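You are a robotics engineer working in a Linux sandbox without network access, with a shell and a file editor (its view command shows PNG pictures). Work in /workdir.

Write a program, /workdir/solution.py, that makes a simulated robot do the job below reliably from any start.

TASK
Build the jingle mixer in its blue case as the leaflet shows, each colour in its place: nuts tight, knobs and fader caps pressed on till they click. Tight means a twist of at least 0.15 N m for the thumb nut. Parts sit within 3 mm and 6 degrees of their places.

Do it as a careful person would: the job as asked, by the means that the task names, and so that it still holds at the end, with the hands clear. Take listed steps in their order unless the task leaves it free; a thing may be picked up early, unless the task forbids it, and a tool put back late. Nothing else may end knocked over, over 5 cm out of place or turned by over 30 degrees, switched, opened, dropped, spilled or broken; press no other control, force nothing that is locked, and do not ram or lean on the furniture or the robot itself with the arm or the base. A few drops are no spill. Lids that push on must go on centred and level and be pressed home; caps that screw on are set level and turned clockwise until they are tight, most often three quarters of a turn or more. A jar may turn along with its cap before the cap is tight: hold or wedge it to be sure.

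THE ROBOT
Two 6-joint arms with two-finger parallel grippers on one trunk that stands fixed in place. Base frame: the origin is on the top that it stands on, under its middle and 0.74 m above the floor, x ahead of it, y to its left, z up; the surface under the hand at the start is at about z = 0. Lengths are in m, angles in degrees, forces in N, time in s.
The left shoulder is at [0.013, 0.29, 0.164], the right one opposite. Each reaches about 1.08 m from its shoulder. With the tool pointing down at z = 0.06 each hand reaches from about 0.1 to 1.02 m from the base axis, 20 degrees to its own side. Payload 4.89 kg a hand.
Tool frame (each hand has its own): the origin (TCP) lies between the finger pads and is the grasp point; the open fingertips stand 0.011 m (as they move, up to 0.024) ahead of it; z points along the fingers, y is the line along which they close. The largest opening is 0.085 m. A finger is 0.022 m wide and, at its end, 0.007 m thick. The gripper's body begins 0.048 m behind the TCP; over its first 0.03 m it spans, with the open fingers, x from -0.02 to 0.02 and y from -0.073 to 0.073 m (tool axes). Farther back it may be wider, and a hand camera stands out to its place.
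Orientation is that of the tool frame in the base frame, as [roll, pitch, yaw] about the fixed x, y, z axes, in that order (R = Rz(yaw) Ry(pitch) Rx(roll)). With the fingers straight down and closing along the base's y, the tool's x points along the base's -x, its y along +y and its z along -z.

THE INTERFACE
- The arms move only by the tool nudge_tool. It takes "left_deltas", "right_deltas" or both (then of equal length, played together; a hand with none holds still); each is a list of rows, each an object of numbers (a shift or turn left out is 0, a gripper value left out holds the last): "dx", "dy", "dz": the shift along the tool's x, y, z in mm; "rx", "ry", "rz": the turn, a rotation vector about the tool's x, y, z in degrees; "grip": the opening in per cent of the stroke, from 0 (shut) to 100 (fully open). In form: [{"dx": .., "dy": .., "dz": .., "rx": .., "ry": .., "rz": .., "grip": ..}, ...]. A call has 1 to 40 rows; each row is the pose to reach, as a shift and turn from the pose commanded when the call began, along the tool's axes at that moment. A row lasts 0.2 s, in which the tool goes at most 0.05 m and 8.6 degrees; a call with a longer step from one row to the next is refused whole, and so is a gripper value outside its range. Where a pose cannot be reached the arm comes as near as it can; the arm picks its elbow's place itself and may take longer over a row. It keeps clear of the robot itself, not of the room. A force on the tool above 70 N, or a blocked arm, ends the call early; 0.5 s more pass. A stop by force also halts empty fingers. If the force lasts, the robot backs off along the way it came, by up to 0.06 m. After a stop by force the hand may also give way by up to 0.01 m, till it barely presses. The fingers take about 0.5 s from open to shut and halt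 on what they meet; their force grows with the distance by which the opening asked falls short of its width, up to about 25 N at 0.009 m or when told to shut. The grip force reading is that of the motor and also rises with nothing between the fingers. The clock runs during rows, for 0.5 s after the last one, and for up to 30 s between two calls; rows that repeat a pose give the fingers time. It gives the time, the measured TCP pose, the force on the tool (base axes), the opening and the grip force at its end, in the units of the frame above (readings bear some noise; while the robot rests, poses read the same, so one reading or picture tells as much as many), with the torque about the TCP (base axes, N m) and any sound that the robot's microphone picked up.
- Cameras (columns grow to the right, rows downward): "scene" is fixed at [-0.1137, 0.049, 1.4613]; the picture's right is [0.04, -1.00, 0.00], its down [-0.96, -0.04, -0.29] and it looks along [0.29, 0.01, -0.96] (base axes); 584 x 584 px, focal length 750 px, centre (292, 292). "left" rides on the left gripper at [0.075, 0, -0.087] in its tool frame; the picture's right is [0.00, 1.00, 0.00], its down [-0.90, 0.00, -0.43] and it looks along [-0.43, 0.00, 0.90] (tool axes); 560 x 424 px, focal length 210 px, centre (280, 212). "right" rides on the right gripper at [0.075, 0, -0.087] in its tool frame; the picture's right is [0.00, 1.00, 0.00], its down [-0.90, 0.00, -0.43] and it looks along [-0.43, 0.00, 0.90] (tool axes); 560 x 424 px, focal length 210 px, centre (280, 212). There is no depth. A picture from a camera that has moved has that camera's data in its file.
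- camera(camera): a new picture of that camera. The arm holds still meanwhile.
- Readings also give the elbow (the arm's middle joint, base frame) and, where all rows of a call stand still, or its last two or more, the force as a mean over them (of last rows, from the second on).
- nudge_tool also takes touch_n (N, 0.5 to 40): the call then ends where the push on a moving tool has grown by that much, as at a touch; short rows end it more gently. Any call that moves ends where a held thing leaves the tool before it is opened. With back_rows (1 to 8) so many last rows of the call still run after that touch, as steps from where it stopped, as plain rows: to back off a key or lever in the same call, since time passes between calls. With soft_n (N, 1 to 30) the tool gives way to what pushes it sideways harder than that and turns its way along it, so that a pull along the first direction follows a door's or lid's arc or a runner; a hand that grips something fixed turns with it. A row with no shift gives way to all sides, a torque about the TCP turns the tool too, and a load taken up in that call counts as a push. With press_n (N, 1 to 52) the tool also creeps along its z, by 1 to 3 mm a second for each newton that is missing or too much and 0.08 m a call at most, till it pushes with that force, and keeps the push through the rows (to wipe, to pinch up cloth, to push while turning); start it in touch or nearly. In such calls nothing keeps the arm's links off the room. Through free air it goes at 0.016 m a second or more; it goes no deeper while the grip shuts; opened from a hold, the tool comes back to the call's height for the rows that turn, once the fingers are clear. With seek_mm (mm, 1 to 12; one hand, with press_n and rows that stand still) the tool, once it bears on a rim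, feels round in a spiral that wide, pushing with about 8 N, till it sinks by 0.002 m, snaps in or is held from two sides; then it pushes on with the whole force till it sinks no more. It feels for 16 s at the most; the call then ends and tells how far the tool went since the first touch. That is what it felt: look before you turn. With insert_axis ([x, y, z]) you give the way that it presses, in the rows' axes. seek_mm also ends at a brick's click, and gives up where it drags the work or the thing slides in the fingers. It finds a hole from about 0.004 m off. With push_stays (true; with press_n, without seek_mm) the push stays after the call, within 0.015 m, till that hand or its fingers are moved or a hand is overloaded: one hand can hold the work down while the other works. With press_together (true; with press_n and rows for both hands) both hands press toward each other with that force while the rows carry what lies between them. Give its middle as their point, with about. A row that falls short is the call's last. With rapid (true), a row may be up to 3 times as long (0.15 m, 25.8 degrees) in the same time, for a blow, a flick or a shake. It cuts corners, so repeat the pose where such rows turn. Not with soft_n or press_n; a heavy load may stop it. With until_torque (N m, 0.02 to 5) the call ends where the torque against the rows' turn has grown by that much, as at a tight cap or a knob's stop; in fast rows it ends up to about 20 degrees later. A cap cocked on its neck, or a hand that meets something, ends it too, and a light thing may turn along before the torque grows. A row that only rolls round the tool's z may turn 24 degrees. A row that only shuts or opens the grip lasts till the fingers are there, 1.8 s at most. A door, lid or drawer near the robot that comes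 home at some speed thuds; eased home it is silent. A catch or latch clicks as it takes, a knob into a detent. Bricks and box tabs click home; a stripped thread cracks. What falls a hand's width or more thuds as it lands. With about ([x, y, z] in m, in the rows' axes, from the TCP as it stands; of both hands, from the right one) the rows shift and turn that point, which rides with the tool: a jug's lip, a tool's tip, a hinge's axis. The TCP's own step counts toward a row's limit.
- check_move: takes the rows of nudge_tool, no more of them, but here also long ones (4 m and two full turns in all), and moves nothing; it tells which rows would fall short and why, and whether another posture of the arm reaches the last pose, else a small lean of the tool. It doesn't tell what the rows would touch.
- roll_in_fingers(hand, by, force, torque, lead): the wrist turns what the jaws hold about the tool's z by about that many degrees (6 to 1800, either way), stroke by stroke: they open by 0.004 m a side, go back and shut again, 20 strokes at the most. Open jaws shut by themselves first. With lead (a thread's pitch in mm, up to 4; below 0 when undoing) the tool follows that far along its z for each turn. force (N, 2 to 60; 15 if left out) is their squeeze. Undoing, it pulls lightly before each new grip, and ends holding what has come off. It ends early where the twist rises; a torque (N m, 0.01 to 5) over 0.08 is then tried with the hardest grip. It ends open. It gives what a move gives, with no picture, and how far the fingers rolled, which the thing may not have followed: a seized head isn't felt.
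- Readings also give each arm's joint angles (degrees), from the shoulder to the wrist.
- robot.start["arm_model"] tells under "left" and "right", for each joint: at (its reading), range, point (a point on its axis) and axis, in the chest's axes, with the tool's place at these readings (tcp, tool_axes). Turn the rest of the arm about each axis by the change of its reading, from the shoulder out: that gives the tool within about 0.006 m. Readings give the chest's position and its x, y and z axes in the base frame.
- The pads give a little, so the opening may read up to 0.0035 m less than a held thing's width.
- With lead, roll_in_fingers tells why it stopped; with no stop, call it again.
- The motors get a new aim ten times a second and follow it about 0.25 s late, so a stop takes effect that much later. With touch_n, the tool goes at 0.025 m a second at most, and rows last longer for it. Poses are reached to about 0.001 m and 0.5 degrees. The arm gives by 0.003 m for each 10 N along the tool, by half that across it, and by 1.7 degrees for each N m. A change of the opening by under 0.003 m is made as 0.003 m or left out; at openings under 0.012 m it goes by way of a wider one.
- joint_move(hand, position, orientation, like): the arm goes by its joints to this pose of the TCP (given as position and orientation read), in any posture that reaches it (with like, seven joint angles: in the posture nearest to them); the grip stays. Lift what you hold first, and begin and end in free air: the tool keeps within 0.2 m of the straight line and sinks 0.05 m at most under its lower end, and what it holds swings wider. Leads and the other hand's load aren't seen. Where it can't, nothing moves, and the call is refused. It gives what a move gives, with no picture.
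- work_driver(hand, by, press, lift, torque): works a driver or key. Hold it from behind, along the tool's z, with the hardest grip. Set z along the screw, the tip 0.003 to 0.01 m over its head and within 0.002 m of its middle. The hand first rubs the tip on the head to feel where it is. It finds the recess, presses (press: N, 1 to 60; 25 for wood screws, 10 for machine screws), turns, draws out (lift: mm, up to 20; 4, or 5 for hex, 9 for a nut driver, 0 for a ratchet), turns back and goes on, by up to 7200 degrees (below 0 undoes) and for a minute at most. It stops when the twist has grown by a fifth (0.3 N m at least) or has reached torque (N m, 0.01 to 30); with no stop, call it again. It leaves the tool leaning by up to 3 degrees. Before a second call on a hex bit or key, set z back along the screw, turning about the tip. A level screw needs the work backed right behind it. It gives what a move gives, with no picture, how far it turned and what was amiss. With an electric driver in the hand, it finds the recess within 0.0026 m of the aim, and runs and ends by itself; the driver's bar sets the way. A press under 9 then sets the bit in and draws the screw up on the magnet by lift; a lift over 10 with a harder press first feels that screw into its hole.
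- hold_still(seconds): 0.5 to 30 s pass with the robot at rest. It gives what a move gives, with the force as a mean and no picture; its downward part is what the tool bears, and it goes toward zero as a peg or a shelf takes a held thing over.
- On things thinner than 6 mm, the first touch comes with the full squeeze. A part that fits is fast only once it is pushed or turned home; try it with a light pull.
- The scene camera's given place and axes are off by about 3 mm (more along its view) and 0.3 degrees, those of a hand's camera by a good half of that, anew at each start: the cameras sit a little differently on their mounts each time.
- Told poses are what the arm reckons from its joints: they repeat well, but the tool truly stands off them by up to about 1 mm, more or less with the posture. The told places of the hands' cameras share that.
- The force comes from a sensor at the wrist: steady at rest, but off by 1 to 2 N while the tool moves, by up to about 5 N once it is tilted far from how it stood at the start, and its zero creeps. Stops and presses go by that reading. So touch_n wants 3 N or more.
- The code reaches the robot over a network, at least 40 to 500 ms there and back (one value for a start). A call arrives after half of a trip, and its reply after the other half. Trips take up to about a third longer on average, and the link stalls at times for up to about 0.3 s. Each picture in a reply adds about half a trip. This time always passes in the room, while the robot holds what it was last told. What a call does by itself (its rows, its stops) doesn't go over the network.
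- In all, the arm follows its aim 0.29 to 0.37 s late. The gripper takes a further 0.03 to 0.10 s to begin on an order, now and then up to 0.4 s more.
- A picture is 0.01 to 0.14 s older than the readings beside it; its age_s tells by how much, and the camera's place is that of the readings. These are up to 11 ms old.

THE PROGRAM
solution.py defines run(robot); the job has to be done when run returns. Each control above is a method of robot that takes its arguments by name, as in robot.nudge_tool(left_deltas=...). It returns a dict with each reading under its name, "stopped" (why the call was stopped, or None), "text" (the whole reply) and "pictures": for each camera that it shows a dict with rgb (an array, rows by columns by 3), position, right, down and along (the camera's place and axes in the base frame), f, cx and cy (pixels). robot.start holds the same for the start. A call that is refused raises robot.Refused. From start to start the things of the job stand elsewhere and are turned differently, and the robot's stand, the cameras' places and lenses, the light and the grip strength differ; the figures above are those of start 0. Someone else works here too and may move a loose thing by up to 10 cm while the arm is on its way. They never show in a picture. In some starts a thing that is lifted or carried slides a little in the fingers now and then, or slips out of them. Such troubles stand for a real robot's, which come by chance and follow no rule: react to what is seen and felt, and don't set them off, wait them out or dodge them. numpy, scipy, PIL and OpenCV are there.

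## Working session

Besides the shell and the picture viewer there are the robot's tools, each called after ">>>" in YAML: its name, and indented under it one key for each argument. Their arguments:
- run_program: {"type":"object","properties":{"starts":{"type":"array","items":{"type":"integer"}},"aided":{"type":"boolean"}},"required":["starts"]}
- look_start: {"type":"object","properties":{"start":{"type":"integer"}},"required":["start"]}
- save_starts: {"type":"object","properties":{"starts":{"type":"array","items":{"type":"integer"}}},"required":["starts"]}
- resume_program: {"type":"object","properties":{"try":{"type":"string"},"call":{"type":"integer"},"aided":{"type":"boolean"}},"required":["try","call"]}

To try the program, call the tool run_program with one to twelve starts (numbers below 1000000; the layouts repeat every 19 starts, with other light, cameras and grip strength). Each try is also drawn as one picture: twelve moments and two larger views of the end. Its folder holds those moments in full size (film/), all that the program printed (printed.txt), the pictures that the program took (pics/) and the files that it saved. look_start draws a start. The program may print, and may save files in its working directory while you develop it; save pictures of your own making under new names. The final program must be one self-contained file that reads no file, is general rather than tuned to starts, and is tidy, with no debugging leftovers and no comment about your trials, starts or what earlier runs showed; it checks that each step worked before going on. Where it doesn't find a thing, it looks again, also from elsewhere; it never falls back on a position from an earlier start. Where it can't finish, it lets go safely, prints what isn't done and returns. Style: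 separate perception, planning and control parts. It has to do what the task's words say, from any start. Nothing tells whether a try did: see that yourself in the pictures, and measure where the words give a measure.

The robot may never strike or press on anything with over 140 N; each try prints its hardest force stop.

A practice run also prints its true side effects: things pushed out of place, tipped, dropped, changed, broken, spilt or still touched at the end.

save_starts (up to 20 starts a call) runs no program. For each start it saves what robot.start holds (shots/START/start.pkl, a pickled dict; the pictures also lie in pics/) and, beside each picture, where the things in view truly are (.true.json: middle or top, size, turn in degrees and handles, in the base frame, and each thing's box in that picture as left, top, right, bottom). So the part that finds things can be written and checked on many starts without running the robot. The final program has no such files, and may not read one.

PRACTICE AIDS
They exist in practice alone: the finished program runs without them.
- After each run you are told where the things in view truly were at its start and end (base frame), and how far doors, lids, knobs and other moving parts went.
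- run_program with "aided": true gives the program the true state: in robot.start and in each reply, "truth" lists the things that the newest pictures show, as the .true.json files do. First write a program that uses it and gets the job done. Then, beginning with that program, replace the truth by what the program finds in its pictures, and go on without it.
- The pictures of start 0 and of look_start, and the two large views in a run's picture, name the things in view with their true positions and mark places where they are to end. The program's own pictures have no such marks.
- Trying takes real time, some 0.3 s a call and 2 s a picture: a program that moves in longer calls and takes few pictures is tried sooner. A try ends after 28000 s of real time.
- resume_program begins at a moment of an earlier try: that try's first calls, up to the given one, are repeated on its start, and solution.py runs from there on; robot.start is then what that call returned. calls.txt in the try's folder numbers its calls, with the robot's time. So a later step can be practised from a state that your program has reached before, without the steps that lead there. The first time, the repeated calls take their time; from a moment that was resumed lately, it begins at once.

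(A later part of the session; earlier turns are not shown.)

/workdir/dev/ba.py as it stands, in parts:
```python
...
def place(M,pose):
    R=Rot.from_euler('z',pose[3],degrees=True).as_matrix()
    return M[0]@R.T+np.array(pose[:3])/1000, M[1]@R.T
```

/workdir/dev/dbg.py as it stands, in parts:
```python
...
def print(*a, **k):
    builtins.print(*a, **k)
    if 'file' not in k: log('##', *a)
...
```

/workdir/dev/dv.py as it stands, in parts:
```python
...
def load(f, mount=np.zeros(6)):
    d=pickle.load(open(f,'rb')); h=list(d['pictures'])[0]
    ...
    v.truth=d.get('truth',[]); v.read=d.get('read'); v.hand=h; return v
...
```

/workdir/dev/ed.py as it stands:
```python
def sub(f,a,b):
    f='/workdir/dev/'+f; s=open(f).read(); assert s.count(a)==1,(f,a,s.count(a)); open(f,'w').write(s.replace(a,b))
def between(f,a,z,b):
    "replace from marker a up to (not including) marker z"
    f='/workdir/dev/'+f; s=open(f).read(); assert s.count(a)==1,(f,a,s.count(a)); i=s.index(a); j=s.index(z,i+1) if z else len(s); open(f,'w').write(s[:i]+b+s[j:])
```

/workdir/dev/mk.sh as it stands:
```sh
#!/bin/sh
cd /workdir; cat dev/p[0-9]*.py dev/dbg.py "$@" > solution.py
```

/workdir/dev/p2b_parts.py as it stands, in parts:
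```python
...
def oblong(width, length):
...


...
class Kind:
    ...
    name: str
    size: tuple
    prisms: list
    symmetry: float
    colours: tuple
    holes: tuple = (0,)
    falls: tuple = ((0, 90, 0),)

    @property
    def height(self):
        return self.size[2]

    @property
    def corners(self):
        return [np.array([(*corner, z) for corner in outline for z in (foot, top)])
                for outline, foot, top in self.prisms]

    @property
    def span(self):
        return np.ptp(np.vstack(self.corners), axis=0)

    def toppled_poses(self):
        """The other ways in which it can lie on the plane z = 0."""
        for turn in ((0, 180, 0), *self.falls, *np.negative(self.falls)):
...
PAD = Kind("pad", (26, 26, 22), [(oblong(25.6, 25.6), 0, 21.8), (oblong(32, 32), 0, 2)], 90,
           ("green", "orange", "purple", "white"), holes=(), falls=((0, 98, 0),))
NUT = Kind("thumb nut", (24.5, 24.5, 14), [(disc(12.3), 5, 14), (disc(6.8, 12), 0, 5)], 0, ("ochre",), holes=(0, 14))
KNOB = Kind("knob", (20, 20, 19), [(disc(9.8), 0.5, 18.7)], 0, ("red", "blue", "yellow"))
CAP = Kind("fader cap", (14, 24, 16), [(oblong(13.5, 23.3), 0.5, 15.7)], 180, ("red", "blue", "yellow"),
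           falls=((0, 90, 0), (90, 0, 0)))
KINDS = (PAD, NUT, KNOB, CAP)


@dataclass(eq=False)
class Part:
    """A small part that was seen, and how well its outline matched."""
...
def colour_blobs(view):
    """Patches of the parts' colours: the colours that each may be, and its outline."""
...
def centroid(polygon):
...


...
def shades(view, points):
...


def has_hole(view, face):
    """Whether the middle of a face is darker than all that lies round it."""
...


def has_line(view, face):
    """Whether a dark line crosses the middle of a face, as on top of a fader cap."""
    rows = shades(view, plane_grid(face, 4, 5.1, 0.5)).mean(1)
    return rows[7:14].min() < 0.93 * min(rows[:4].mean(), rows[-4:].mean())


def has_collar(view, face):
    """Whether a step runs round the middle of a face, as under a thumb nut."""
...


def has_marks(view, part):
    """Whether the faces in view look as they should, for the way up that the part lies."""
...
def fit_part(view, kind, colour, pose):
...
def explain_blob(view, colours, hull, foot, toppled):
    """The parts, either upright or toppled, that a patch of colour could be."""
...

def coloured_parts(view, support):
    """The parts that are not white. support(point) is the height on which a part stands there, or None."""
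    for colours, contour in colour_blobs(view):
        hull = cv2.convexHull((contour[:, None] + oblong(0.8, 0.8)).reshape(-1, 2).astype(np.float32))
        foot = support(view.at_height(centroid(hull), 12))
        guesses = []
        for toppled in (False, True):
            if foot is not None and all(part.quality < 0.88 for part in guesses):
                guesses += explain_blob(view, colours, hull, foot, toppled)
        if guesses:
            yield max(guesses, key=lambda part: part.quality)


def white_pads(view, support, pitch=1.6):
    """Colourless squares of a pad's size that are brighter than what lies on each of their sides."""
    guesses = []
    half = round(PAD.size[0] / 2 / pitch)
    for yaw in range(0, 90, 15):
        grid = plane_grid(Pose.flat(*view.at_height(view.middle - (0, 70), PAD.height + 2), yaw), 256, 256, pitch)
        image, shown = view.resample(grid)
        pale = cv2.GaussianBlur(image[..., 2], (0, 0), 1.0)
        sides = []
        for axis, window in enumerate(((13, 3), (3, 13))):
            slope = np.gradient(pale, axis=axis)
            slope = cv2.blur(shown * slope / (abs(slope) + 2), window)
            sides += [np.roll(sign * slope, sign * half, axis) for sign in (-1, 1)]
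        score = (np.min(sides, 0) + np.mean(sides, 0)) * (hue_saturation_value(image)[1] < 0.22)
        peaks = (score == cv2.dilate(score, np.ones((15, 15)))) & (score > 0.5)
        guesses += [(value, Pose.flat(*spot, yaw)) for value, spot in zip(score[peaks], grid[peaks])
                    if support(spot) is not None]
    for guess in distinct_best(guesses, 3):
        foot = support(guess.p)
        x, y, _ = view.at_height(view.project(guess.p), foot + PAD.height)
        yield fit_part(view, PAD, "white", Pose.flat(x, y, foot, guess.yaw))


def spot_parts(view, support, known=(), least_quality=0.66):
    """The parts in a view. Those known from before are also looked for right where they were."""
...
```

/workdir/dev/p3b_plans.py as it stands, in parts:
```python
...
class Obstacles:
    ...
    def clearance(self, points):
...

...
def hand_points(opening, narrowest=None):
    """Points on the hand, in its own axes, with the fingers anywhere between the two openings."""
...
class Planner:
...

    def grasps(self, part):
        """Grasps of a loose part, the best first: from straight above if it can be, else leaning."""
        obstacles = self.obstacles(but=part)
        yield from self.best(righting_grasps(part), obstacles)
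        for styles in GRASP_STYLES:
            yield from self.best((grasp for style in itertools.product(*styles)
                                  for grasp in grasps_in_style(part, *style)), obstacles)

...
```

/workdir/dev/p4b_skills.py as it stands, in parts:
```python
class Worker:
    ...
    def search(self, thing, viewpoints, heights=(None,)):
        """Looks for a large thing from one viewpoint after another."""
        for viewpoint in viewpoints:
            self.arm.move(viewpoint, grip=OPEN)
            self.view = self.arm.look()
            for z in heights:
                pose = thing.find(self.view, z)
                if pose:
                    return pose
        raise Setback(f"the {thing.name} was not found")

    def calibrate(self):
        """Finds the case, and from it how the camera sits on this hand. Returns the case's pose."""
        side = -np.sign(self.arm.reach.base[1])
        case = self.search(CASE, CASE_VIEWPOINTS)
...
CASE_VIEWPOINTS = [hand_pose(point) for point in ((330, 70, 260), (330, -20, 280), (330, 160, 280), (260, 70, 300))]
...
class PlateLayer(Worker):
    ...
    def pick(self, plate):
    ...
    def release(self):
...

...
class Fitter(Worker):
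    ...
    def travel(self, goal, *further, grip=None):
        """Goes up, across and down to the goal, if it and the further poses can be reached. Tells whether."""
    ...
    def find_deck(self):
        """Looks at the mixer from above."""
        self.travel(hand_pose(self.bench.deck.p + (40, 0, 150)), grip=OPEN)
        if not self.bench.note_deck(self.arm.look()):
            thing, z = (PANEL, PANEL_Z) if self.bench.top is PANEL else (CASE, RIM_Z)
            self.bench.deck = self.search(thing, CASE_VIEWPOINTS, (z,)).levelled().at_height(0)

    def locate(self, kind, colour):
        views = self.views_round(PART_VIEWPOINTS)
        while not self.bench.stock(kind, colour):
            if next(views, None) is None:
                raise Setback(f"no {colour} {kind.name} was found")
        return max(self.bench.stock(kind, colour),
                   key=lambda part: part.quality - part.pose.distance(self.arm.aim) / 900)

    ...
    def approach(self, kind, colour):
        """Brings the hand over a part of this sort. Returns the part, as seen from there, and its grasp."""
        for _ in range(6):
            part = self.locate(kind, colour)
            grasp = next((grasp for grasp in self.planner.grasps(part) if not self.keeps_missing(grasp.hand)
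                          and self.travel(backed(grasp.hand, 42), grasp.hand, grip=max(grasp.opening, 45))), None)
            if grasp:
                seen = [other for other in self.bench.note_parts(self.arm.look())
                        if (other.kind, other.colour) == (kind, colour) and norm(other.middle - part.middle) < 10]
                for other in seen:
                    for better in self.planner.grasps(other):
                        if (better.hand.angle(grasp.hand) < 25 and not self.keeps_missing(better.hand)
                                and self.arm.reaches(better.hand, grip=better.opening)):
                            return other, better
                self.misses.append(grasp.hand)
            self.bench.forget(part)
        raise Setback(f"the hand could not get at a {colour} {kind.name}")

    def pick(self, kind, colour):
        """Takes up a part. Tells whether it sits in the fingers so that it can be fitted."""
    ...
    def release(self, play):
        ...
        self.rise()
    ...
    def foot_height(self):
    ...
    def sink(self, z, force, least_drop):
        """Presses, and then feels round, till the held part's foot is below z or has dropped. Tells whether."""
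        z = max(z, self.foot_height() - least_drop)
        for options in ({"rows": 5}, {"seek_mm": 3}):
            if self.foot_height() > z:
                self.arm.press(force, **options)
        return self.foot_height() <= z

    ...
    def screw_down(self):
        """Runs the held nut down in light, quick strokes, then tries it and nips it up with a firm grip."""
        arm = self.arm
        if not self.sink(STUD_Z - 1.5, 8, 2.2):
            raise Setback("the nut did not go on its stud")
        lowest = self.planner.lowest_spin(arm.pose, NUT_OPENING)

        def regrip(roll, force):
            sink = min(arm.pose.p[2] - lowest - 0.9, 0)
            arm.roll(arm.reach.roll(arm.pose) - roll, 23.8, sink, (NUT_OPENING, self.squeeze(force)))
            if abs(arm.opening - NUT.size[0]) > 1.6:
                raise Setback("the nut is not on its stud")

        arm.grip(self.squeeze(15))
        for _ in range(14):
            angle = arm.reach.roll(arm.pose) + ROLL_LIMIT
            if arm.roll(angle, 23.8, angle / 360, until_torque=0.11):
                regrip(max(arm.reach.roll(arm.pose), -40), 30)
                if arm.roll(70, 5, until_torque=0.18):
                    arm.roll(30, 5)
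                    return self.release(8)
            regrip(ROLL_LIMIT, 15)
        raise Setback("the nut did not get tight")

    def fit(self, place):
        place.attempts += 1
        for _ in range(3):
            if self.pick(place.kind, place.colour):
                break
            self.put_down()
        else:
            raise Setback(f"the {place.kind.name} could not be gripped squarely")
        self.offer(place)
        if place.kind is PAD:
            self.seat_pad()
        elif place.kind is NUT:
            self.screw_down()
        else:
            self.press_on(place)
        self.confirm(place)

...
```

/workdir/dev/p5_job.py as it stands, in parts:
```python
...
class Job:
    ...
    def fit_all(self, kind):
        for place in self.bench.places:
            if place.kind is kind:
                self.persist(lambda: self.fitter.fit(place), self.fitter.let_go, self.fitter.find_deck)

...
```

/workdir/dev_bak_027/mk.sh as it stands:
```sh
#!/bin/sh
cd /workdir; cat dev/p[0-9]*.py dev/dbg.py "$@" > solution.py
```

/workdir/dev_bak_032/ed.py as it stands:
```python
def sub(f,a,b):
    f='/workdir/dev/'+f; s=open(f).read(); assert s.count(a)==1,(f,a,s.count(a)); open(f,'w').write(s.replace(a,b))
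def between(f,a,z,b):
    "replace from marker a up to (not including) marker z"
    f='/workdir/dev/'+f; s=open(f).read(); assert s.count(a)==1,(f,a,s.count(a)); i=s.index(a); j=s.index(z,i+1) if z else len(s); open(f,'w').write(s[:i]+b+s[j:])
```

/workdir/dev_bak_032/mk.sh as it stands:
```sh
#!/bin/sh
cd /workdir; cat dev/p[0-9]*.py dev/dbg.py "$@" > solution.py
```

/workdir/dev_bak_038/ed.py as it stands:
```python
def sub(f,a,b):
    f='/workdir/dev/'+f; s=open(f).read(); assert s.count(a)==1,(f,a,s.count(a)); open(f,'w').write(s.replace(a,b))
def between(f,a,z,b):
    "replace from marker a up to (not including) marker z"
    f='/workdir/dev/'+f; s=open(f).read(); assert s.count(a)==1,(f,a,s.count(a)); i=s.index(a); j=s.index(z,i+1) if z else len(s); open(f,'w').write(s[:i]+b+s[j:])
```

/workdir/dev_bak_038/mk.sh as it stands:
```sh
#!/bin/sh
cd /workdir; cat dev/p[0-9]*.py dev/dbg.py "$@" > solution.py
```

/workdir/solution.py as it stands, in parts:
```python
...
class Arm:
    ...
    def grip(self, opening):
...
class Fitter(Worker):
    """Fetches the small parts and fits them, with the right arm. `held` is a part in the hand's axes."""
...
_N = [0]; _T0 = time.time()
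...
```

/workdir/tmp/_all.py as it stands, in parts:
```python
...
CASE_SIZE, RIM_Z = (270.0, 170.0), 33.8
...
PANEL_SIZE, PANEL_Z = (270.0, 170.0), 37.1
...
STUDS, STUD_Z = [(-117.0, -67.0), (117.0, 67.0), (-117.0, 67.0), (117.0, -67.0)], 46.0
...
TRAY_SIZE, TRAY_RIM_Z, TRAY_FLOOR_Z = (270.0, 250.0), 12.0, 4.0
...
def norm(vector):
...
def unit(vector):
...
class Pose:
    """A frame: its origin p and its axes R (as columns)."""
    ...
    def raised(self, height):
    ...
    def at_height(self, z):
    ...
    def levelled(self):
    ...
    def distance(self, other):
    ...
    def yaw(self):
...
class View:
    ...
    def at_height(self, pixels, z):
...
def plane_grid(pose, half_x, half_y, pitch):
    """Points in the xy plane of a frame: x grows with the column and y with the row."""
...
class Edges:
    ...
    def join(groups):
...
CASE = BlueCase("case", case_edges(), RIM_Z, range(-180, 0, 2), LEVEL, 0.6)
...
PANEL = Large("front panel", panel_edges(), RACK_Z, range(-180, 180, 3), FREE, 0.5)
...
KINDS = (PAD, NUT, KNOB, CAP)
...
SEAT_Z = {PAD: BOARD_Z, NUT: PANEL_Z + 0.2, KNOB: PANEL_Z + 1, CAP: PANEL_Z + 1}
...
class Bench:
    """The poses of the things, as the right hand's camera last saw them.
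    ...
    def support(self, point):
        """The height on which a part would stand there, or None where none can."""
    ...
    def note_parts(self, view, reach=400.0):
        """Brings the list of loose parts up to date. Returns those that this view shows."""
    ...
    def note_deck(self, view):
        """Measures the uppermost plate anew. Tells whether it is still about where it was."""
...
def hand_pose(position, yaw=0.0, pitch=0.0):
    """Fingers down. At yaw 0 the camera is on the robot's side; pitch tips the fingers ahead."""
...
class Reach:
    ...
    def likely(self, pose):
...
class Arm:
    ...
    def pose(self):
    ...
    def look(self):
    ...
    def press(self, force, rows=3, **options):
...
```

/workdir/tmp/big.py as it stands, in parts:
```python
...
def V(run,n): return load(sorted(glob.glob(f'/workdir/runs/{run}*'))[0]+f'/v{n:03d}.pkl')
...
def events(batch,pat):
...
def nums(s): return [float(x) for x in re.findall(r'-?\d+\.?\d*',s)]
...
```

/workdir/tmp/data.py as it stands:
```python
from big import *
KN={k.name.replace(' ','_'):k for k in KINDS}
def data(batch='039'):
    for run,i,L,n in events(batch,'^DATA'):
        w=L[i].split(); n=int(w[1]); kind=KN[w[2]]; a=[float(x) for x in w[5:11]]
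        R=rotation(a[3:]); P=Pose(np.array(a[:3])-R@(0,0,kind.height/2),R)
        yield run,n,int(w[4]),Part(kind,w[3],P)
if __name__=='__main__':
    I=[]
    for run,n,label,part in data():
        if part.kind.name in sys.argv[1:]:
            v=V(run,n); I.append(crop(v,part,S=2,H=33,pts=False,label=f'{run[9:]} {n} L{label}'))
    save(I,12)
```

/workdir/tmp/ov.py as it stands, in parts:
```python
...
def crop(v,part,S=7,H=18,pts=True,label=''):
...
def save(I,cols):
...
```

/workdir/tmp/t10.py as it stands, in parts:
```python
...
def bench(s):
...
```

```bash
cd /workdir; cat > dev/e_.py <<'EOF'
from ed import *
f='p2b_parts.py'
between(f,'def has_marks(view, part):','def has_colour','''def has_marks(view, part):
    """Whether the face that is in plain view looks as it should, for the way up that the part lies."""
    kind, block = part.kind, part.block
    sight, top = unit(view.pose.p - part.middle), block.pose.raised(block.size[2])
    if sight[2] < 0.6:
        facing = sight @ part.pose.R[:, 2]
        end = kind.height * (facing > 0)
        return abs(facing) < 0.6 or has_hole(view, part.pose @ Pose((0, 0, end))) == (end in kind.holes)
    return (has_hole(view, top) == ((kind.height, None, 0)[part.toppled] in kind.holes)
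            and (kind is not CAP or has_line(view, top) != (part.toppled == 1))
            and (kind is not NUT or has_collar(view, top) == (part.toppled > 0)))


''')
between(f,'def spot_parts(','def held_shift','''def spot_parts(view, support, known=(), least_quality=0.66):
    """The parts in a view. Those known from before are also looked for right where they were, and win in doubt."""
    found = [*coloured_parts(view, support), *sorted(white_pads(view, support), key=lambda part: part.quality)[-1:]]
    again = [fit_part(view, part.kind, part.colour, part.pose) for part in known]
    parts = []
    for part in sorted(found + again, key=lambda part: -part.quality - 0.1 * (part.toppled and part in again)):
        if part.quality > least_quality and all(norm(part.middle - other.middle) > 12 for other in parts):
            parts.append(part)
    return parts


''')
EOF
cd dev; python e_.py; cd ..
PYTHONPATH=$PYTHONPATH:/workdir/tmp python tmp/t54.py | grep -v " pad "; PYTHONPATH=$PYTHONPATH:/workdir/tmp python tmp/t52.py | grep ^039
cat > tmp/t55.py <<'EOF'
from data import *
D=list(data()); I=[]
for run,n in (('1',69),('8',69),('6',69),('8',117),('13',104),('13',149),('1',198),('1',153)):
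    run='039_start'+run; pr=[d for d in D if d[0]==run and d[1]<n][-1][3]
    if n==153: pr=Part(CAP,'yellow',Pose((160,-140,0)))
    v=V(run,n); q=fit_part(v,pr.kind,pr.colour,pr.pose); I.append(crop(v,q,S=4,H=45,label=f'{run[9:]} {n} {q.quality:.2f} {has_marks(v,q)}'))
save(I,4)
EOF
PYTHONPATH=$PYTHONPATH:/workdir/tmp python tmp/t55.py
```

```text
1 69 thumb nut 1 facing -0.88 [('thumb', 0, 0.96, -0.0, 6.8)] known [('thumb', 1, 0.93, 1.0, 3.3)] wrong [('thumb', 0, 0.96, -0.0, 6.8)]
1 93 thumb nut 2 facing -0.52 [('thumb', 0, 0.92, -1.0, 9.2)] known [('thumb', 2, 1.0, 1.0, 1.9)] wrong [('thumb', 0, 0.92, -1.0, 9.1)]
1 117 thumb nut 3 facing 0.88 [('thumb', 0, 1.0, 0.0, 17.2)] known [('thumb', 0, 1.0, 0.0, 17.2)] wrong [('thumb', 0, 1.0, 0.0, 17.2)]
1 198 knob 1 facing -0.87 [('knob', 2, 0.86, -0.0, 4.1)] known [('knob', 1, 0.97, 1.0, 4.3)] wrong [('knob', 2, 0.86, -0.0, 4.1)]
1 222 knob 2 facing -0.5 [('knob', 0, 1.0, -1.0, 1.6)] known [('knob', 2, 1.0, 1.0, 1.2)] wrong [('knob', 0, 1.0, -1.0, 1.6)]
1 246 knob 3 facing 0.87 [('knob', 1, 0.91, 1.0, 1.0)] known [('knob', 1, 1.0, 1.0, 0.9)] wrong [('knob', 1, 0.91, 1.0, 1.0)]
13 80 fader cap 1 facing -0.86 [('fader', 0, 0.99, -0.0, 2.1)] known [('fader', 1, 1.0, 1.0, 0.1)] wrong [('fader', 0, 0.99, -0.0, 2.1)]
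13 104 fader cap 2 facing -0.5 [('fader', 0, 1.0, -1.0, 0.7)] known [('fader', 2, 1.0, 1.0, 0.5)] wrong [('fader', 0, 1.0, -1.0, 0.7)]
13 149 knob 1 facing -0.86 [('knob', 1, 0.89, 1.0, 1.8)] known [('knob', 1, 1.0, 1.0, 2.1)] wrong [('knob', 1, 0.89, 1.0, 1.8)]
13 157 knob 1 facing 0.22 [] known [] wrong []
6 69 thumb nut 1 facing -0.92 [('thumb', 0, 0.73, 0.0, 6.2)] known [('thumb', 1, 0.75, 1.0, 3.5)] wrong [('thumb', 0, 0.73, 0.0, 6.2)]
6 93 thumb nut 2 facing -0.52 [('thumb', 2, 0.88, 1.0, 1.6)] known [('thumb', 2, 0.83, 1.0, 1.7)] wrong [('thumb', 2, 0.88, 1.0, 1.6)]
6 284 knob 1 facing -0.92 [('knob', 1, 0.79, 1.0, 4.9)] known [('knob', 1, 0.78, 1.0, 4.6)] wrong [('knob', 1, 0.79, 1.0, 4.9)]
6 308 knob 2 facing -0.51 [('knob', 0, 0.97, -1.0, 0.4)] known [('knob', 2, 0.97, 1.0, 0.7)] wrong [('knob', 0, 0.97, -1.0, 0.4)]
6 332 knob 3 facing 0.92 [('knob', 1, 0.89, 1.0, 1.0)] known [('knob', 1, 0.97, 1.0, 1.3)] wrong [('knob', 1, 0.89, 1.0, 1.0)]
8 69 thumb nut 1 facing -0.87 [('thumb', 2, 0.96, -0.0, 10.5)] known [('thumb', 1, 0.96, 1.0, 5.8), ('thumb', 2, 0.96, -0.0, 10.5)] wrong [('thumb', 2, 0.96, -0.0, 10.5)]
8 93 thumb nut 2 facing -0.52 [('thumb', 0, 0.96, -1.0, 8.3)] known [('thumb', 2, 1.0, 1.0, 1.8)] wrong [('thumb', 0, 0.96, -1.0, 8.3)]
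8 117 thumb nut 3 facing 0.87 [('thumb', 0, 0.96, -0.0, 5.8)] known [('thumb', 0, 0.96, -0.0, 5.8)] wrong [('thumb', 0, 0.96, -0.0, 5.8)]
8 167 fader cap 1 facing -0.86 [('fader', 2, 0.92, 0.0, 2.9)] known [('fader', 1, 0.97, 1.0, 2.0)] wrong [('fader', 2, 0.92, 0.0, 2.9)]
8 191 fader cap 2 facing -0.51 [('fader', 2, 0.86, 1.0, 1.2)] known [('fader', 2, 0.86, 1.0, 1.5)] wrong [('fader', 2, 0.86, 1.0, 1.2)]
8 215 fader cap 3 facing 0.86 [('fader', 0, 0.89, -0.0, 3.7)] known [('fader', 1, 1.0, 1.0, 1.9)] wrong [('fader', 0, 0.89, -0.0, 3.7)]
8 306 knob 1 facing -0.87 [('knob', 1, 0.85, 1.0, 3.8)] known [('knob', 1, 1.0, 1.0, 4.1)] wrong [('knob', 1, 0.85, 1.0, 3.8)]
8 330 knob 2 facing -0.5 [('knob', 0, 1.0, -1.0, 1.8)] known [('knob', 2, 1.0, 1.0, 1.6)] wrong [('knob', 0, 1.0, -1.0, 1.8)]
8 354 knob 3 facing 0.87 [('knob', 1, 0.87, 1.0, 2.2)] known [('knob', 1, 1.0, 1.0, 2.5)] wrong [('knob', 1, 0.87, 1.0, 2.2)]
039_start1 105 ochre thumb nut 3 [('thumb nut', 0, 1.0), ('thumb nut', 0, 1.0)]
039_start1 108 ochre thumb nut 3 [('thumb nut', 0, 1.0), ('thumb nut', 0, 1.0)]
039_start1 111 ochre thumb nut 3 [('thumb nut', 0, 0.86), ('thumb nut', 0, 0.86)]
039_start1 114 ochre thumb nut 3 [('thumb nut', 0, 1.0), ('thumb nut', 0, 1.0)]
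039_start8 114 ochre thumb nut 3 [('fader cap', 0, 0.36)]
```

```bash
cd /workdir; cat > dev/e_.py <<'EOF'
from ed import *
f='p2b_parts.py'
between(f,'def has_marks(view, part):','def has_colour','''def looks_down_on(view, point):
    return unit(view.pose.p - point)[2] > 0.65


def has_marks(view, part):
    """Whether the part's upper face looks as it should, for the way up that it lies."""
    kind, block = part.kind, part.block
    top = block.pose.raised(block.size[2])
    if has_hole(view, top) != ((kind.height, None, 0)[part.toppled] in kind.holes):
        return False
    if kind is CAP and looks_down_on(view, top.p):
        return has_line(view, top) != (part.toppled == 1)
    if kind is NUT and looks_down_on(view, top.p):
        return has_collar(view, top) == (part.toppled > 0)
    return True


''')
between(f,'def coloured_parts(view, support):','def white_pads','''def coloured_parts(view, support):
    """The parts that are not white. support(point) is the height on which a part stands there, or None."""
    for colours, contour in colour_blobs(view):
        hull = cv2.convexHull((contour[:, None] + oblong(0.8, 0.8)).reshape(-1, 2).astype(np.float32))
        spot = view.at_height(centroid(hull), 12)
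        if support(spot) is None:
            continue
        guesses = list(explain_blob(view, colours, hull, support(spot), toppled=False))
        if looks_down_on(view, spot) and all(part.quality < 0.88 for part in guesses):
            guesses += explain_blob(view, colours, hull, support(spot), toppled=True)
        if guesses:
            yield max(guesses, key=lambda part: part.quality)


''')
f='p3b_plans.py'
sub(f,'''    def grasps(self, part):
''','''    def viewpoints(self, part):
        """Free poses from which the camera looks down on a part."""
        obstacles = self.obstacles()
        poses = [hand_pose(part.middle + (x, 0, 65), yaw) for x in (0, -50, 50) for yaw in (0, 60, -60, 120, 180)]
        return [pose for pose in poses if self.reach.likely(pose) and obstacles.clearance(pose(hand_points(45))) > 5]

    def grasps(self, part):
''')
f='p4b_skills.py'
sub(f,"key=lambda part: part.quality - part.pose.distance(self.arm.aim) / 900)","key=lambda part: part.quality - part.toppled - part.pose.distance(self.arm.aim) / 900)")
sub(f,'''        """Brings the hand over a part of this sort. Returns the part, as seen from there, and its grasp."""
        for _ in range(6):
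            part = self.locate(kind, colour)
''','''        """Brings the hand over a part of this sort. Returns the part, as seen from near by, and its grasp."""
        for _ in range(6):
            part = self.locate(kind, colour)
            if part.toppled and any(self.travel(pose, grip=45) for pose in self.planner.viewpoints(part)):
                self.bench.note_parts(self.arm.look())
                part = self.locate(kind, colour)
''')
sub(f,'''            if grasp:
                seen =''','''            if grasp and part.toppled:
                return part, grasp
            if grasp:
                seen =''')
sub(f,'''        for _ in range(3):
            if self.pick(''','''        for _ in range(6):
            if self.pick(''')
sub(f,'''        if not self.bench.note_deck(self.arm.look()):
            thing, z = (PANEL, PANEL_Z) if self.bench.top is PANEL else (CASE, RIM_Z)
            self.bench.deck = self.search(thing, CASE_VIEWPOINTS, (z,)).levelled().at_height(0)
''','''        self.view = self.arm.look()
        if not self.bench.note_deck(self.view):
            thing, z = (PANEL, PANEL_Z) if self.bench.top is PANEL else (CASE, RIM_Z)
            self.bench.deck = self.search(thing, CASE_VIEWPOINTS, (z,)).levelled().at_height(0)

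    def take_stock(self):
        """Looks at the mixer, and at what may have fallen on it or beside it."""
        self.find_deck()
        self.bench.note_parts(self.view)
''')
sub('p5_job.py',"self.fitter.let_go, self.fitter.find_deck)","self.fitter.let_go, self.fitter.take_stock)")
EOF
cd dev; python e_.py; cd ..
grep -n -A14 "> offer" runs/038_start105/log.txt | grep -B14 -A3 -m1 "w 0.0" | sed 's/array//g; s/.head pan, tilt: \[[^]]*\].,\?//; s/ \[\]//; s/ T \[[^]]*\]//; s/nudge//; s/lean \[[^]]*\] //; s/, .insert_axis.: \[[^]]*\]//;s/  */ /g' | cut -c1-170; grep -h "^##" runs/038_start105/log.txt runs/038_start117/log.txt | cut -c1-100
```

```text
## Setback: the nut is not on its stud.
## Setback: the hand could not get at a ochre thumb nut.
## Setback: the nut did not get tight.
## Setback: the fingers met something beside the thumb nut.
## Setback: the nut did not get tight.
## Setback: the nut is not on its stud.
## Setback: the nut did not get tight.
## Stopped, because the nut did not get tight. Not done: the thumb nuts; the knobs; the fader caps.
## Setback: the right arm was stopped: stopped in row 9 (right hand): the held thing left the tool; 
## Setback: the nut did not get tight.
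## Setback: the nut did not get tight.
## Setback: the nut did not get tight.
## Setback: the nut did not get tight.
## Setback: the nut is not on its stud.
## Stopped, because the nut is not on its stud. Not done: the thumb nuts; the knobs; the fader caps.
```

```bash
cd /workdir; cat > tmp/t56.py <<'EOF'
from data import *
# per nut: offer foot height, z of the hand over following calls
for b in ('038_start105','038_start117','038_start112'):
  for run,i,L,n in events(b,'> offer'):
    if not any('held_shift' in l and 'thumb nut' in l for l in L[i-8:i]): continue
    foot=nums(L[i])[0]; z0=float(re.search(r'\[([^\]]*)\] yaw',L[i-1]).group(1).split()[2]); out=[]
    for l in L[i+1:i+16]:
        m=re.search(r'\[([^\]]*)\] yaw.* F \[([^\]]*)\].* w ([\d.]+)',l)
        if not m: break
        out.append(('P' if 'press_n' in l else '')+('S' if 'seek' in l else '')+('R' if 'until' in l else '')+f"{foot+float(m.group(1).split()[2])-z0:.1f}/{float(m.group(2).split(',')[2]):.0f}")
    print(run[9:],foot,' '.join(out))
EOF
PYTHONPATH=$PYTHONPATH:/workdir/tmp python tmp/t56.py
```

```text
105 43.5 43.5/1 R42.8/0 43.2/0 R42.3/0 42.3/0 R41.3/-0 41.4/1 R40.7/-0 40.8/0 R39.9/0 39.5/0 R38.7/1 38.8/0 R37.8/0 37.8/0
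105 42.8 42.8/-2 R42.4/-2 42.8/0 R42.2/0 42.3/0 R41.4/0 40.9/0 R40.1/0 40.0/0 R39.4/0 39.1/0 R37.8/-0 38.8/0 R37.9/-1 37.7/0
105 44.0 45.7/-0 R45.9/1 45.9/2
105 51.0 P50.3/8 PS42.1/1 42.1/-0 R41.6/1 41.6/-1 R40.8/-0 40.5/-0 R39.8/0 40.0/-0 R39.3/-0 38.8/-0 R38.0/-0 38.3/0 R37.5/-0 37.1/0
105 36.7 36.7/-0 R37.1/-0 37.4/0 R37.5/-0 37.8/0 R37.1/-1 37.0/-1 R36.6/-0 37.3/0 R36.8/-0 37.0/0 R36.7/-0 37.1/-0 R36.6/-0 37.1/0
105 36.9 36.9/-0 R36.6/0 37.3/1 R36.8/0 37.6/-0 R37.2/1 36.8/-0 R36.6/0 37.8/0 R36.9/3 37.8/-0 R36.8/0 37.7/1 R37.0/0 37.5/-0
105 41.6 41.8/-1 R40.8/-0 44.2/5
105 45.9 P45.9/6 PS36.7/1 36.7/0 R36.2/-0 37.3/-0 R36.1/2 38.2/1 R37.5/2 37.0/0 R36.0/2 37.8/0 R36.9/2 37.7/-1 R37.0/2 37.4/0
117 45.9 P42.9/1 42.9/-0 R42.4/-1 42.0/0 R41.0/0 41.2/0 R40.1/0 40.1/1 R39.2/-0 38.9/0 R38.1/-0 38.4/0 R37.4/0 37.6/0 R36.7/0
117 42.8 42.7/1 R42.3/2 42.8/0 R41.7/0 41.7/1 R40.5/0 40.8/0 R40.0/1 40.0/1 R39.1/0 38.9/-0 R38.0/0 38.2/0 R37.4/0 37.6/0
117 43.1 43.6/0 R42.8/0 43.1/1 R42.3/0 42.4/0 R41.5/0 41.5/1 R40.4/0 40.4/0 R39.9/0 39.9/0 R38.9/0 38.8/0 R38.0/1 39.0/3
117 37.2 37.1/1 R37.5/1 36.9/0 R36.6/0 37.8/1 R37.3/1 37.6/0 R37.3/1 37.4/0 R37.3/0 37.3/0 R37.1/1 37.4/1 R37.2/1 37.2/1
117 45.9 P45.9/8 PS36.7/1 36.7/0 R37.0/0 36.9/0 R36.8/2 37.1/1 R36.4/2 36.9/0 R36.8/2 36.7/0 R36.8/1 36.6/0 R36.5/1 36.9/1
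117 45.9 P45.8/9 PS36.5/1 36.5/1 R36.6/-0 36.7/1 R36.3/1 37.2/0 R36.8/3 37.3/0 R36.3/0 36.9/-0 R36.6/3 36.9/0 R36.3/0 37.2/0
117 46.1 P46.0/8 PS36.9/2 36.9/1 R37.2/2 36.7/0 R37.0/2 37.3/0 R36.7/1 36.9/0 R36.8/2 37.3/1 R36.9/1 37.6/0 R37.0/1 37.1/1
117 45.6 P41.5/1 41.2/1 R41.1/-0 42.1/1
112 46.1 P45.9/7 PS42.9/1 42.8/0 R42.0/1 41.8/-0 R41.0/-0 41.6/1 R40.6/-0 40.3/0 R39.4/0 39.2/0 R38.3/1 38.4/1 R37.6/0 38.0/1
112 46.0 P43.0/7 42.9/-0 R42.0/9 38.9/0 R38.0/0 38.9/-1 R37.9/1 38.9/-0 R37.5/1 38.6/1 R37.0/0 39.8/0 R38.8/0 38.2/0 R37.5/1
112 43.5 43.5/-0 R43.0/1 43.1/1 R42.2/1 42.2/0 R41.3/1 41.5/0 R40.4/0 40.6/0 R39.5/0 39.7/-0 R38.6/0 38.5/0 R37.7/0 38.5/-0
112 42.9 42.9/0 R42.5/-1 43.1/0 R42.3/1 42.9/1 R42.1/0 42.6/1 R41.8/0 43.0/1 R42.1/-1 43.7/1 R42.7/4 42.5/-0 R41.9/-1 43.6/1
```

```bash
cd /workdir; cat > dev/e_.py <<'EOF'
from ed import *
f='p4b_skills.py'
sub(f,'''        if not self.sink(STUD_Z - 1.5, 8, 2.2):
''','''        if not self.sink(STUD_Z - 1.5, 8, 2.2) or self.foot_height() < SEAT_Z[NUT] + 1:
''')
sub(f,'''        for options in ({"rows": 5}, {"seek_mm": 3}):
            if self.foot_height() > z:
                self.arm.press(force, **options)
''','''        self.arm.press(force, rows=5)
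        if self.foot_height() > z:
            self.arm.press(force, seek_mm=3)
''')
sub(f,'''> 1.6:
''','''> 1.6:
                self.release(14)
''')
EOF
cd dev; python e_.py; cd ..; grep -n -A8 "def sink" dev/p4b_skills.py
cat > tmp/t57.py <<'EOF'
from data import *
from collections import Counter
K={k.name:k for k in KINDS}; C=Counter(); I=[]
U=pickle.load(open('/workdir/tmp/up.pkl','rb'))[int(sys.argv[1])::2]
for run,n,B,P in U:
    b=Bench(); b.leaflet,b.deck,b.tray=Pose(*B[:2]),Pose(*B[2:4]),Pose(*B[4:])
    v=V(run,n); sup=lambda p:(lambda z: z if z in (0,TRAY_FLOOR_Z) else None)(b.support(p))
    S=[p for p in spot_parts(v,sup) if p.pose.distance(v.pose)<400]
    P=[Part(K[k],c,Pose(p,Rm),q) for k,c,p,Rm,q in P]
    for p in P:
        same=[s for s in S if norm(s.middle-p.middle)<3 and s.kind is p.kind and not s.toppled]
        C['kept' if same else 'lost']+=1
        if not same: I.append(crop(v,p,S=3,H=22,pts=False,label=f'L{run[9:]} {n} {p.kind.name[:3]}'))
    for s in S:
        if s.toppled: C['toppled']+=1; I.append(crop(v,s,S=3,H=22,pts=False,label=f'T{s.toppled} {run[9:]} {n} {s.kind.name[:3]}'))
print(C); pickle.dump(I,open(f'/workdir/tmp/I{sys.argv[1]}.pkl','wb'))
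EOF
for k in 0 1; do OMP_NUM_THREADS=1 PYTHONPATH=$PYTHONPATH:/workdir/tmp python tmp/t57.py $k & done; wait
PYTHONPATH=$PYTHONPATH:/workdir/tmp python -c "
from data import *
I=sum((pickle.load(open(f'/workdir/tmp/I{k}.pkl','rb')) for k in (0,1)),[]); save(I[:120],12)"
```

```text
346:    def sink(self, z, force, least_drop):
347-        """Presses, and then feels round, till the held part's foot is below z or has dropped. Tells whether."""
348-        z = max(z, self.foot_height() - least_drop)
349-        self.arm.press(force, rows=5)
350-        if self.foot_height() > z:
351-            self.arm.press(force, seek_mm=3)
352-        return self.foot_height() <= z
353-
354-    def seat_pad(self):
Counter({'kept': 1270, 'toppled': 16, 'lost': 14})
Counter({'kept': 1303, 'toppled': 17, 'lost': 16})
```

View /workdir/tmp/a.png

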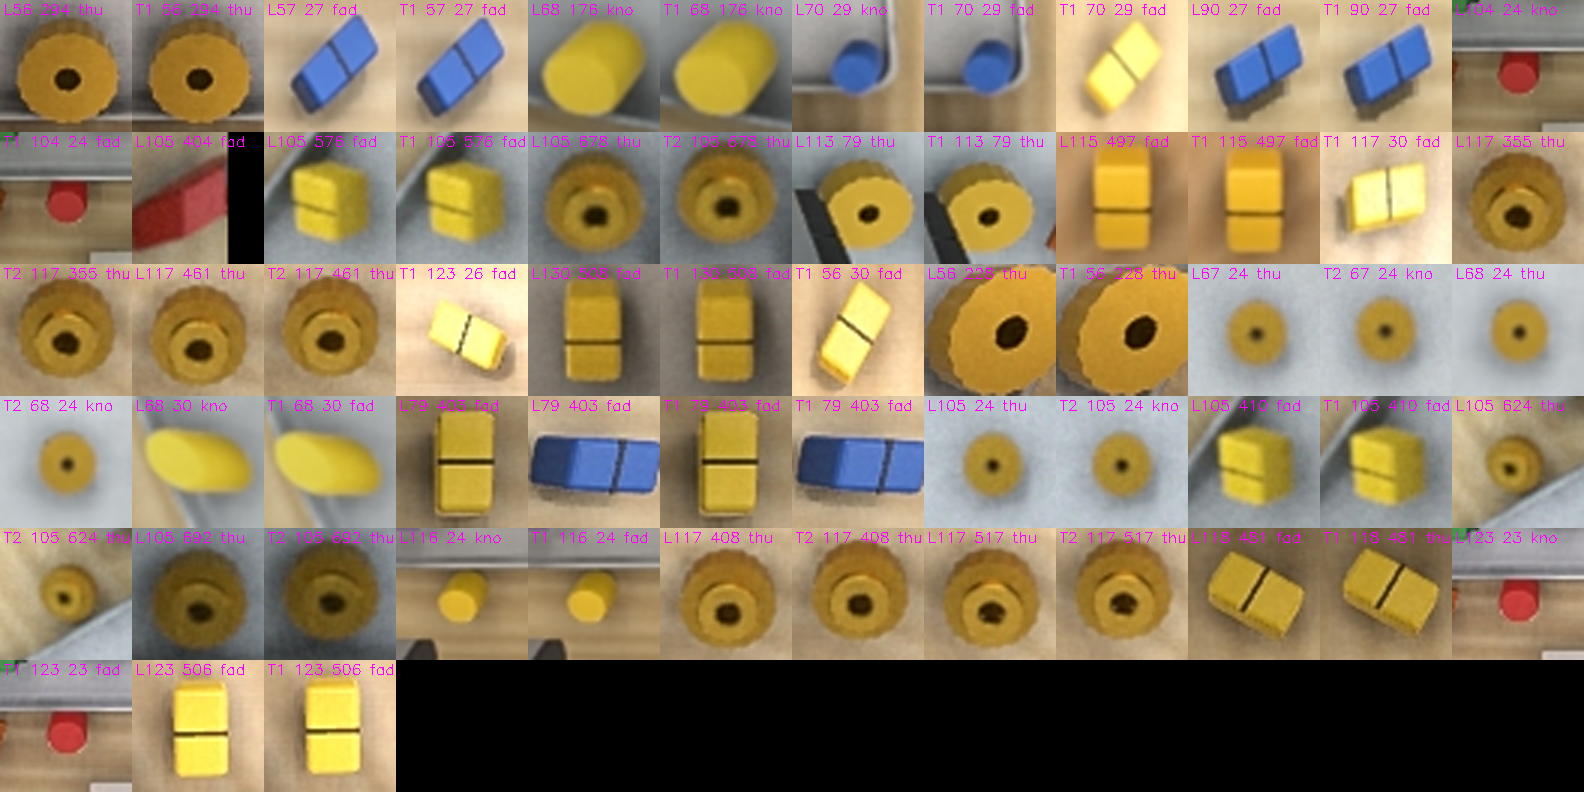

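```bash
cd /workdir; cat > dev/e_.py <<'EOF'
from ed import *
f='p2b_parts.py'
sub(f,'''    @property
    def block(self):
''','''    @property
    def credit(self):
        """Its quality, less an allowance for a toppled part being unlikely."""
        return self.quality - 0.2 * bool(self.toppled)

    @property
    def block(self):
''')
sub(f,'''    """Whether a dark line crosses the middle of a face, as on top of a fader cap."""
    rows = shades(view, plane_grid(face, 4, 5.1, 0.5)).mean(1)
    return rows[7:14].min() < 0.93 * min(rows[:4].mean(), rows[-4:].mean())
''','''    """Whether a dark line crosses the middle of a face, as on top of a fader cap."""
    patch = shades(view, plane_grid(face, 5, 5, 0.5))
    return any(profile[6:15].min() < 0.93 * min(profile[:4].mean(), profile[-4:].mean())
               for profile in (patch[2:-2].mean(0), patch[:, 2:-2].mean(1)))
''')
sub(f,'''all(part.quality < 0.88 for part in guesses):
            guesses += explain_blob(view, colours, hull, support(spot), toppled=True)
        if guesses:
            yield max(guesses, key=lambda part: part.quality)''','''all(part.quality < 0.8 for part in guesses):
            guesses += explain_blob(view, colours, hull, support(spot), toppled=True)
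        if guesses:
            yield max(guesses, key=lambda part: (part.quality > LEAST_QUALITY, part.credit))''')
between(f,'def spot_parts(','def held_shift','''def spot_parts(view, support, known=()):
    """The parts in a view. Those known from before are also looked for right where they were."""
    found = [*coloured_parts(view, support), *sorted(white_pads(view, support), key=lambda part: part.quality)[-1:]]
    found += [fit_part(view, part.kind, part.colour, part.pose) for part in known]
    parts = []
    for part in sorted(found, key=lambda part: -part.credit):
        if part.quality > LEAST_QUALITY and all(norm(part.middle - other.middle) > 12 for other in parts):
            parts.append(part)
    return parts


''')
sub(f,"KINDS = (PAD, NUT, KNOB, CAP)\n","KINDS = (PAD, NUT, KNOB, CAP)\nLEAST_QUALITY = 0.66\n")
EOF
cd dev; python e_.py; cd ..
for k in 0 1; do OMP_NUM_THREADS=1 PYTHONPATH=$PYTHONPATH:/workdir/tmp python tmp/t57.py $k & done; wait
PYTHONPATH=$PYTHONPATH:/workdir/tmp python -c "
from data import *
I=sum((pickle.load(open(f'/workdir/tmp/I{k}.pkl','rb')) for k in (0,1)),[]); save(I[:120],12)"; PYTHONPATH=$PYTHONPATH:/workdir/tmp python tmp/t52.py | grep ^039
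```

```text
Counter({'kept': 1280, 'lost': 4, 'toppled': 3})
Counter({'kept': 1315, 'lost': 4, 'toppled': 4})
039_start1 105 ochre thumb nut 3 [('thumb nut', 0, 1.0), ('thumb nut', 0, 1.0)]
039_start1 108 ochre thumb nut 3 [('thumb nut', 0, 1.0), ('thumb nut', 0, 1.0)]
039_start1 111 ochre thumb nut 3 [('thumb nut', 0, 0.86), ('thumb nut', 0, 0.86)]
039_start1 114 ochre thumb nut 3 [('thumb nut', 0, 1.0), ('thumb nut', 0, 1.0)]
039_start1 192 yellow knob 1 [('knob', 0, 0.75), ('knob', 0, 0.72)]
039_start1 240 yellow knob 3 [('knob', 0, 0.78), ('knob', 0, 0.78)]
039_start13 190 green pad 1 [('pad', 0, 0.7)]
039_start6 57 ochre thumb nut 1 [('fader cap', 0, 0.78), ('fader cap', 0, 0.76)]
039_start6 63 ochre thumb nut 1 [('fader cap', 0, 0.72), ('thumb nut', 1, 0.82)]
039_start6 275 yellow knob 1 [('knob', 0, 0.72), ('knob', 0, 0.69)]
039_start6 278 yellow knob 1 [('knob', 0, 0.72), ('knob', 0, 0.72)]
039_start6 305 yellow knob 2 [('thumb nut', 0, 0.71), ('knob', 0, 0.72)]
039_start6 323 yellow knob 3 [('knob', 1, 0.79), ('knob', 0, 0.72)]
039_start8 63 ochre thumb nut 1 [('fader cap', 0, 0.7), ('thumb nut', 1, 0.66)]
039_start8 114 ochre thumb nut 3 [('fader cap', 0, 0.36)]
039_start8 212 yellow fader cap 3 [('fader cap', 1, 0.78), ('knob', 0, 0.67)]
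039_start8 297 blue knob 1 [('knob', 0, 0.84)]
039_start8 411 green pad 1 [('pad', 0, 0.67)]
```

View /workdir/tmp/a.png

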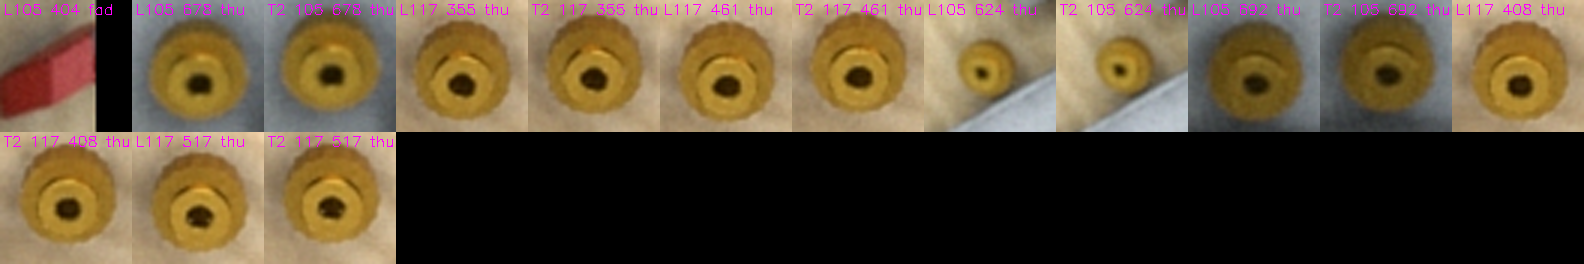

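```bash
cd /workdir; sed -i 's/self.quality - 0.2 \* bool/self.quality - 0.1 * bool/' dev/p2b_parts.py
sed -i "s/^    for s in S:/    for s in S:\n        if s.toppled: print(run,n,s.kind.name,s.toppled,round(s.pose.distance(v.pose)),round(s.quality,2),[(p.kind.name,round(float(p.quality),2)) for p in P if norm(p.middle-s.middle)<12])/" tmp/t57.py
for k in 0 1; do OMP_NUM_THREADS=1 PYTHONPATH=$PYTHONPATH:/workdir/tmp python tmp/t57.py $k & done; wait; PYTHONPATH=$PYTHONPATH:/workdir/tmp python tmp/t52.py | grep ^039 | tail -n +5
```

```text
038_start105 678 thumb nut 2 158 0.96 [('thumb nut', 0.96)]
038_start117 355 thumb nut 2 161 1.0 [('thumb nut', 1.0)]
038_start117 461 thumb nut 2 160 1.0 [('thumb nut', 1.0)]
Counter({'kept': 1280, 'lost': 4, 'toppled': 3})
038_start105 624 thumb nut 2 305 0.89 [('thumb nut', 0.89)]
038_start105 692 thumb nut 2 161 0.96 [('thumb nut', 0.96)]
038_start117 408 thumb nut 2 161 1.0 [('thumb nut', 1.0)]
038_start117 517 thumb nut 2 161 1.0 [('thumb nut', 1.0)]
Counter({'kept': 1315, 'lost': 4, 'toppled': 4})
039_start6 57 ochre thumb nut 1 [('fader cap', 0, 0.78), ('fader cap', 0, 0.76)]
039_start6 275 yellow knob 1 [('knob', 0, 0.72), ('knob', 0, 0.69)]
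039_start6 305 yellow knob 2 [('thumb nut', 0, 0.71), ('knob', 0, 0.72)]
039_start8 63 ochre thumb nut 1 [('fader cap', 0, 0.7), ('thumb nut', 1, 0.66)]
039_start8 114 ochre thumb nut 3 [('fader cap', 0, 0.36)]
039_start8 297 blue knob 1 [('knob', 0, 0.84)]
039_start8 411 green pad 1 [('pad', 0, 0.67)]
```

```bash
cd /workdir; cat > dev/x_drop.py <<'EOF'

_fit = Fitter.fit; _done = set()
def _dropping(f, place):
    arm = f.arm
    if place.kind not in _done and place.colour != 'white':
        _done.add(place.kind); rng = np.random.default_rng(_N[0])
        f.pick(place.kind, place.colour); p = arm.pose.p
        for x in (0, 40, -40):
            if f.travel(hand_pose((min(p[0], f.bench.leaflet.p[0]-60)+x, p[1], 85), rng.uniform(-30, 60), rng.choice([-60, 50]))): break
        arm.grip(60); f.held = None; arm.rig.robot.hold_still(seconds=2)
        f.travel(hand_pose((p[0], p[1], 150))); arm.look()
        print('DROP', place.kind.name, p.round(), [(t['name'], t['centre'], t['tilt']) for t in arm.rig.robot.truth if t['tilt'] > 20 and 'leaflet' not in t['name']])
    return _fit(f, place)
Fitter.fit = _dropping
_pick = Fitter.pick
def _picking(f, kind, colour):
    r = _pick(f, kind, colour)
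    if not r: print('  regrasp', kind.name, f.grasp.rest_pitch)
    return r
Fitter.pick = _picking
EOF
dev/mk.sh dev/x_drop.py; python -c "import ast;ast.parse(open('solution.py').read())"
```

```text
(no output)
```

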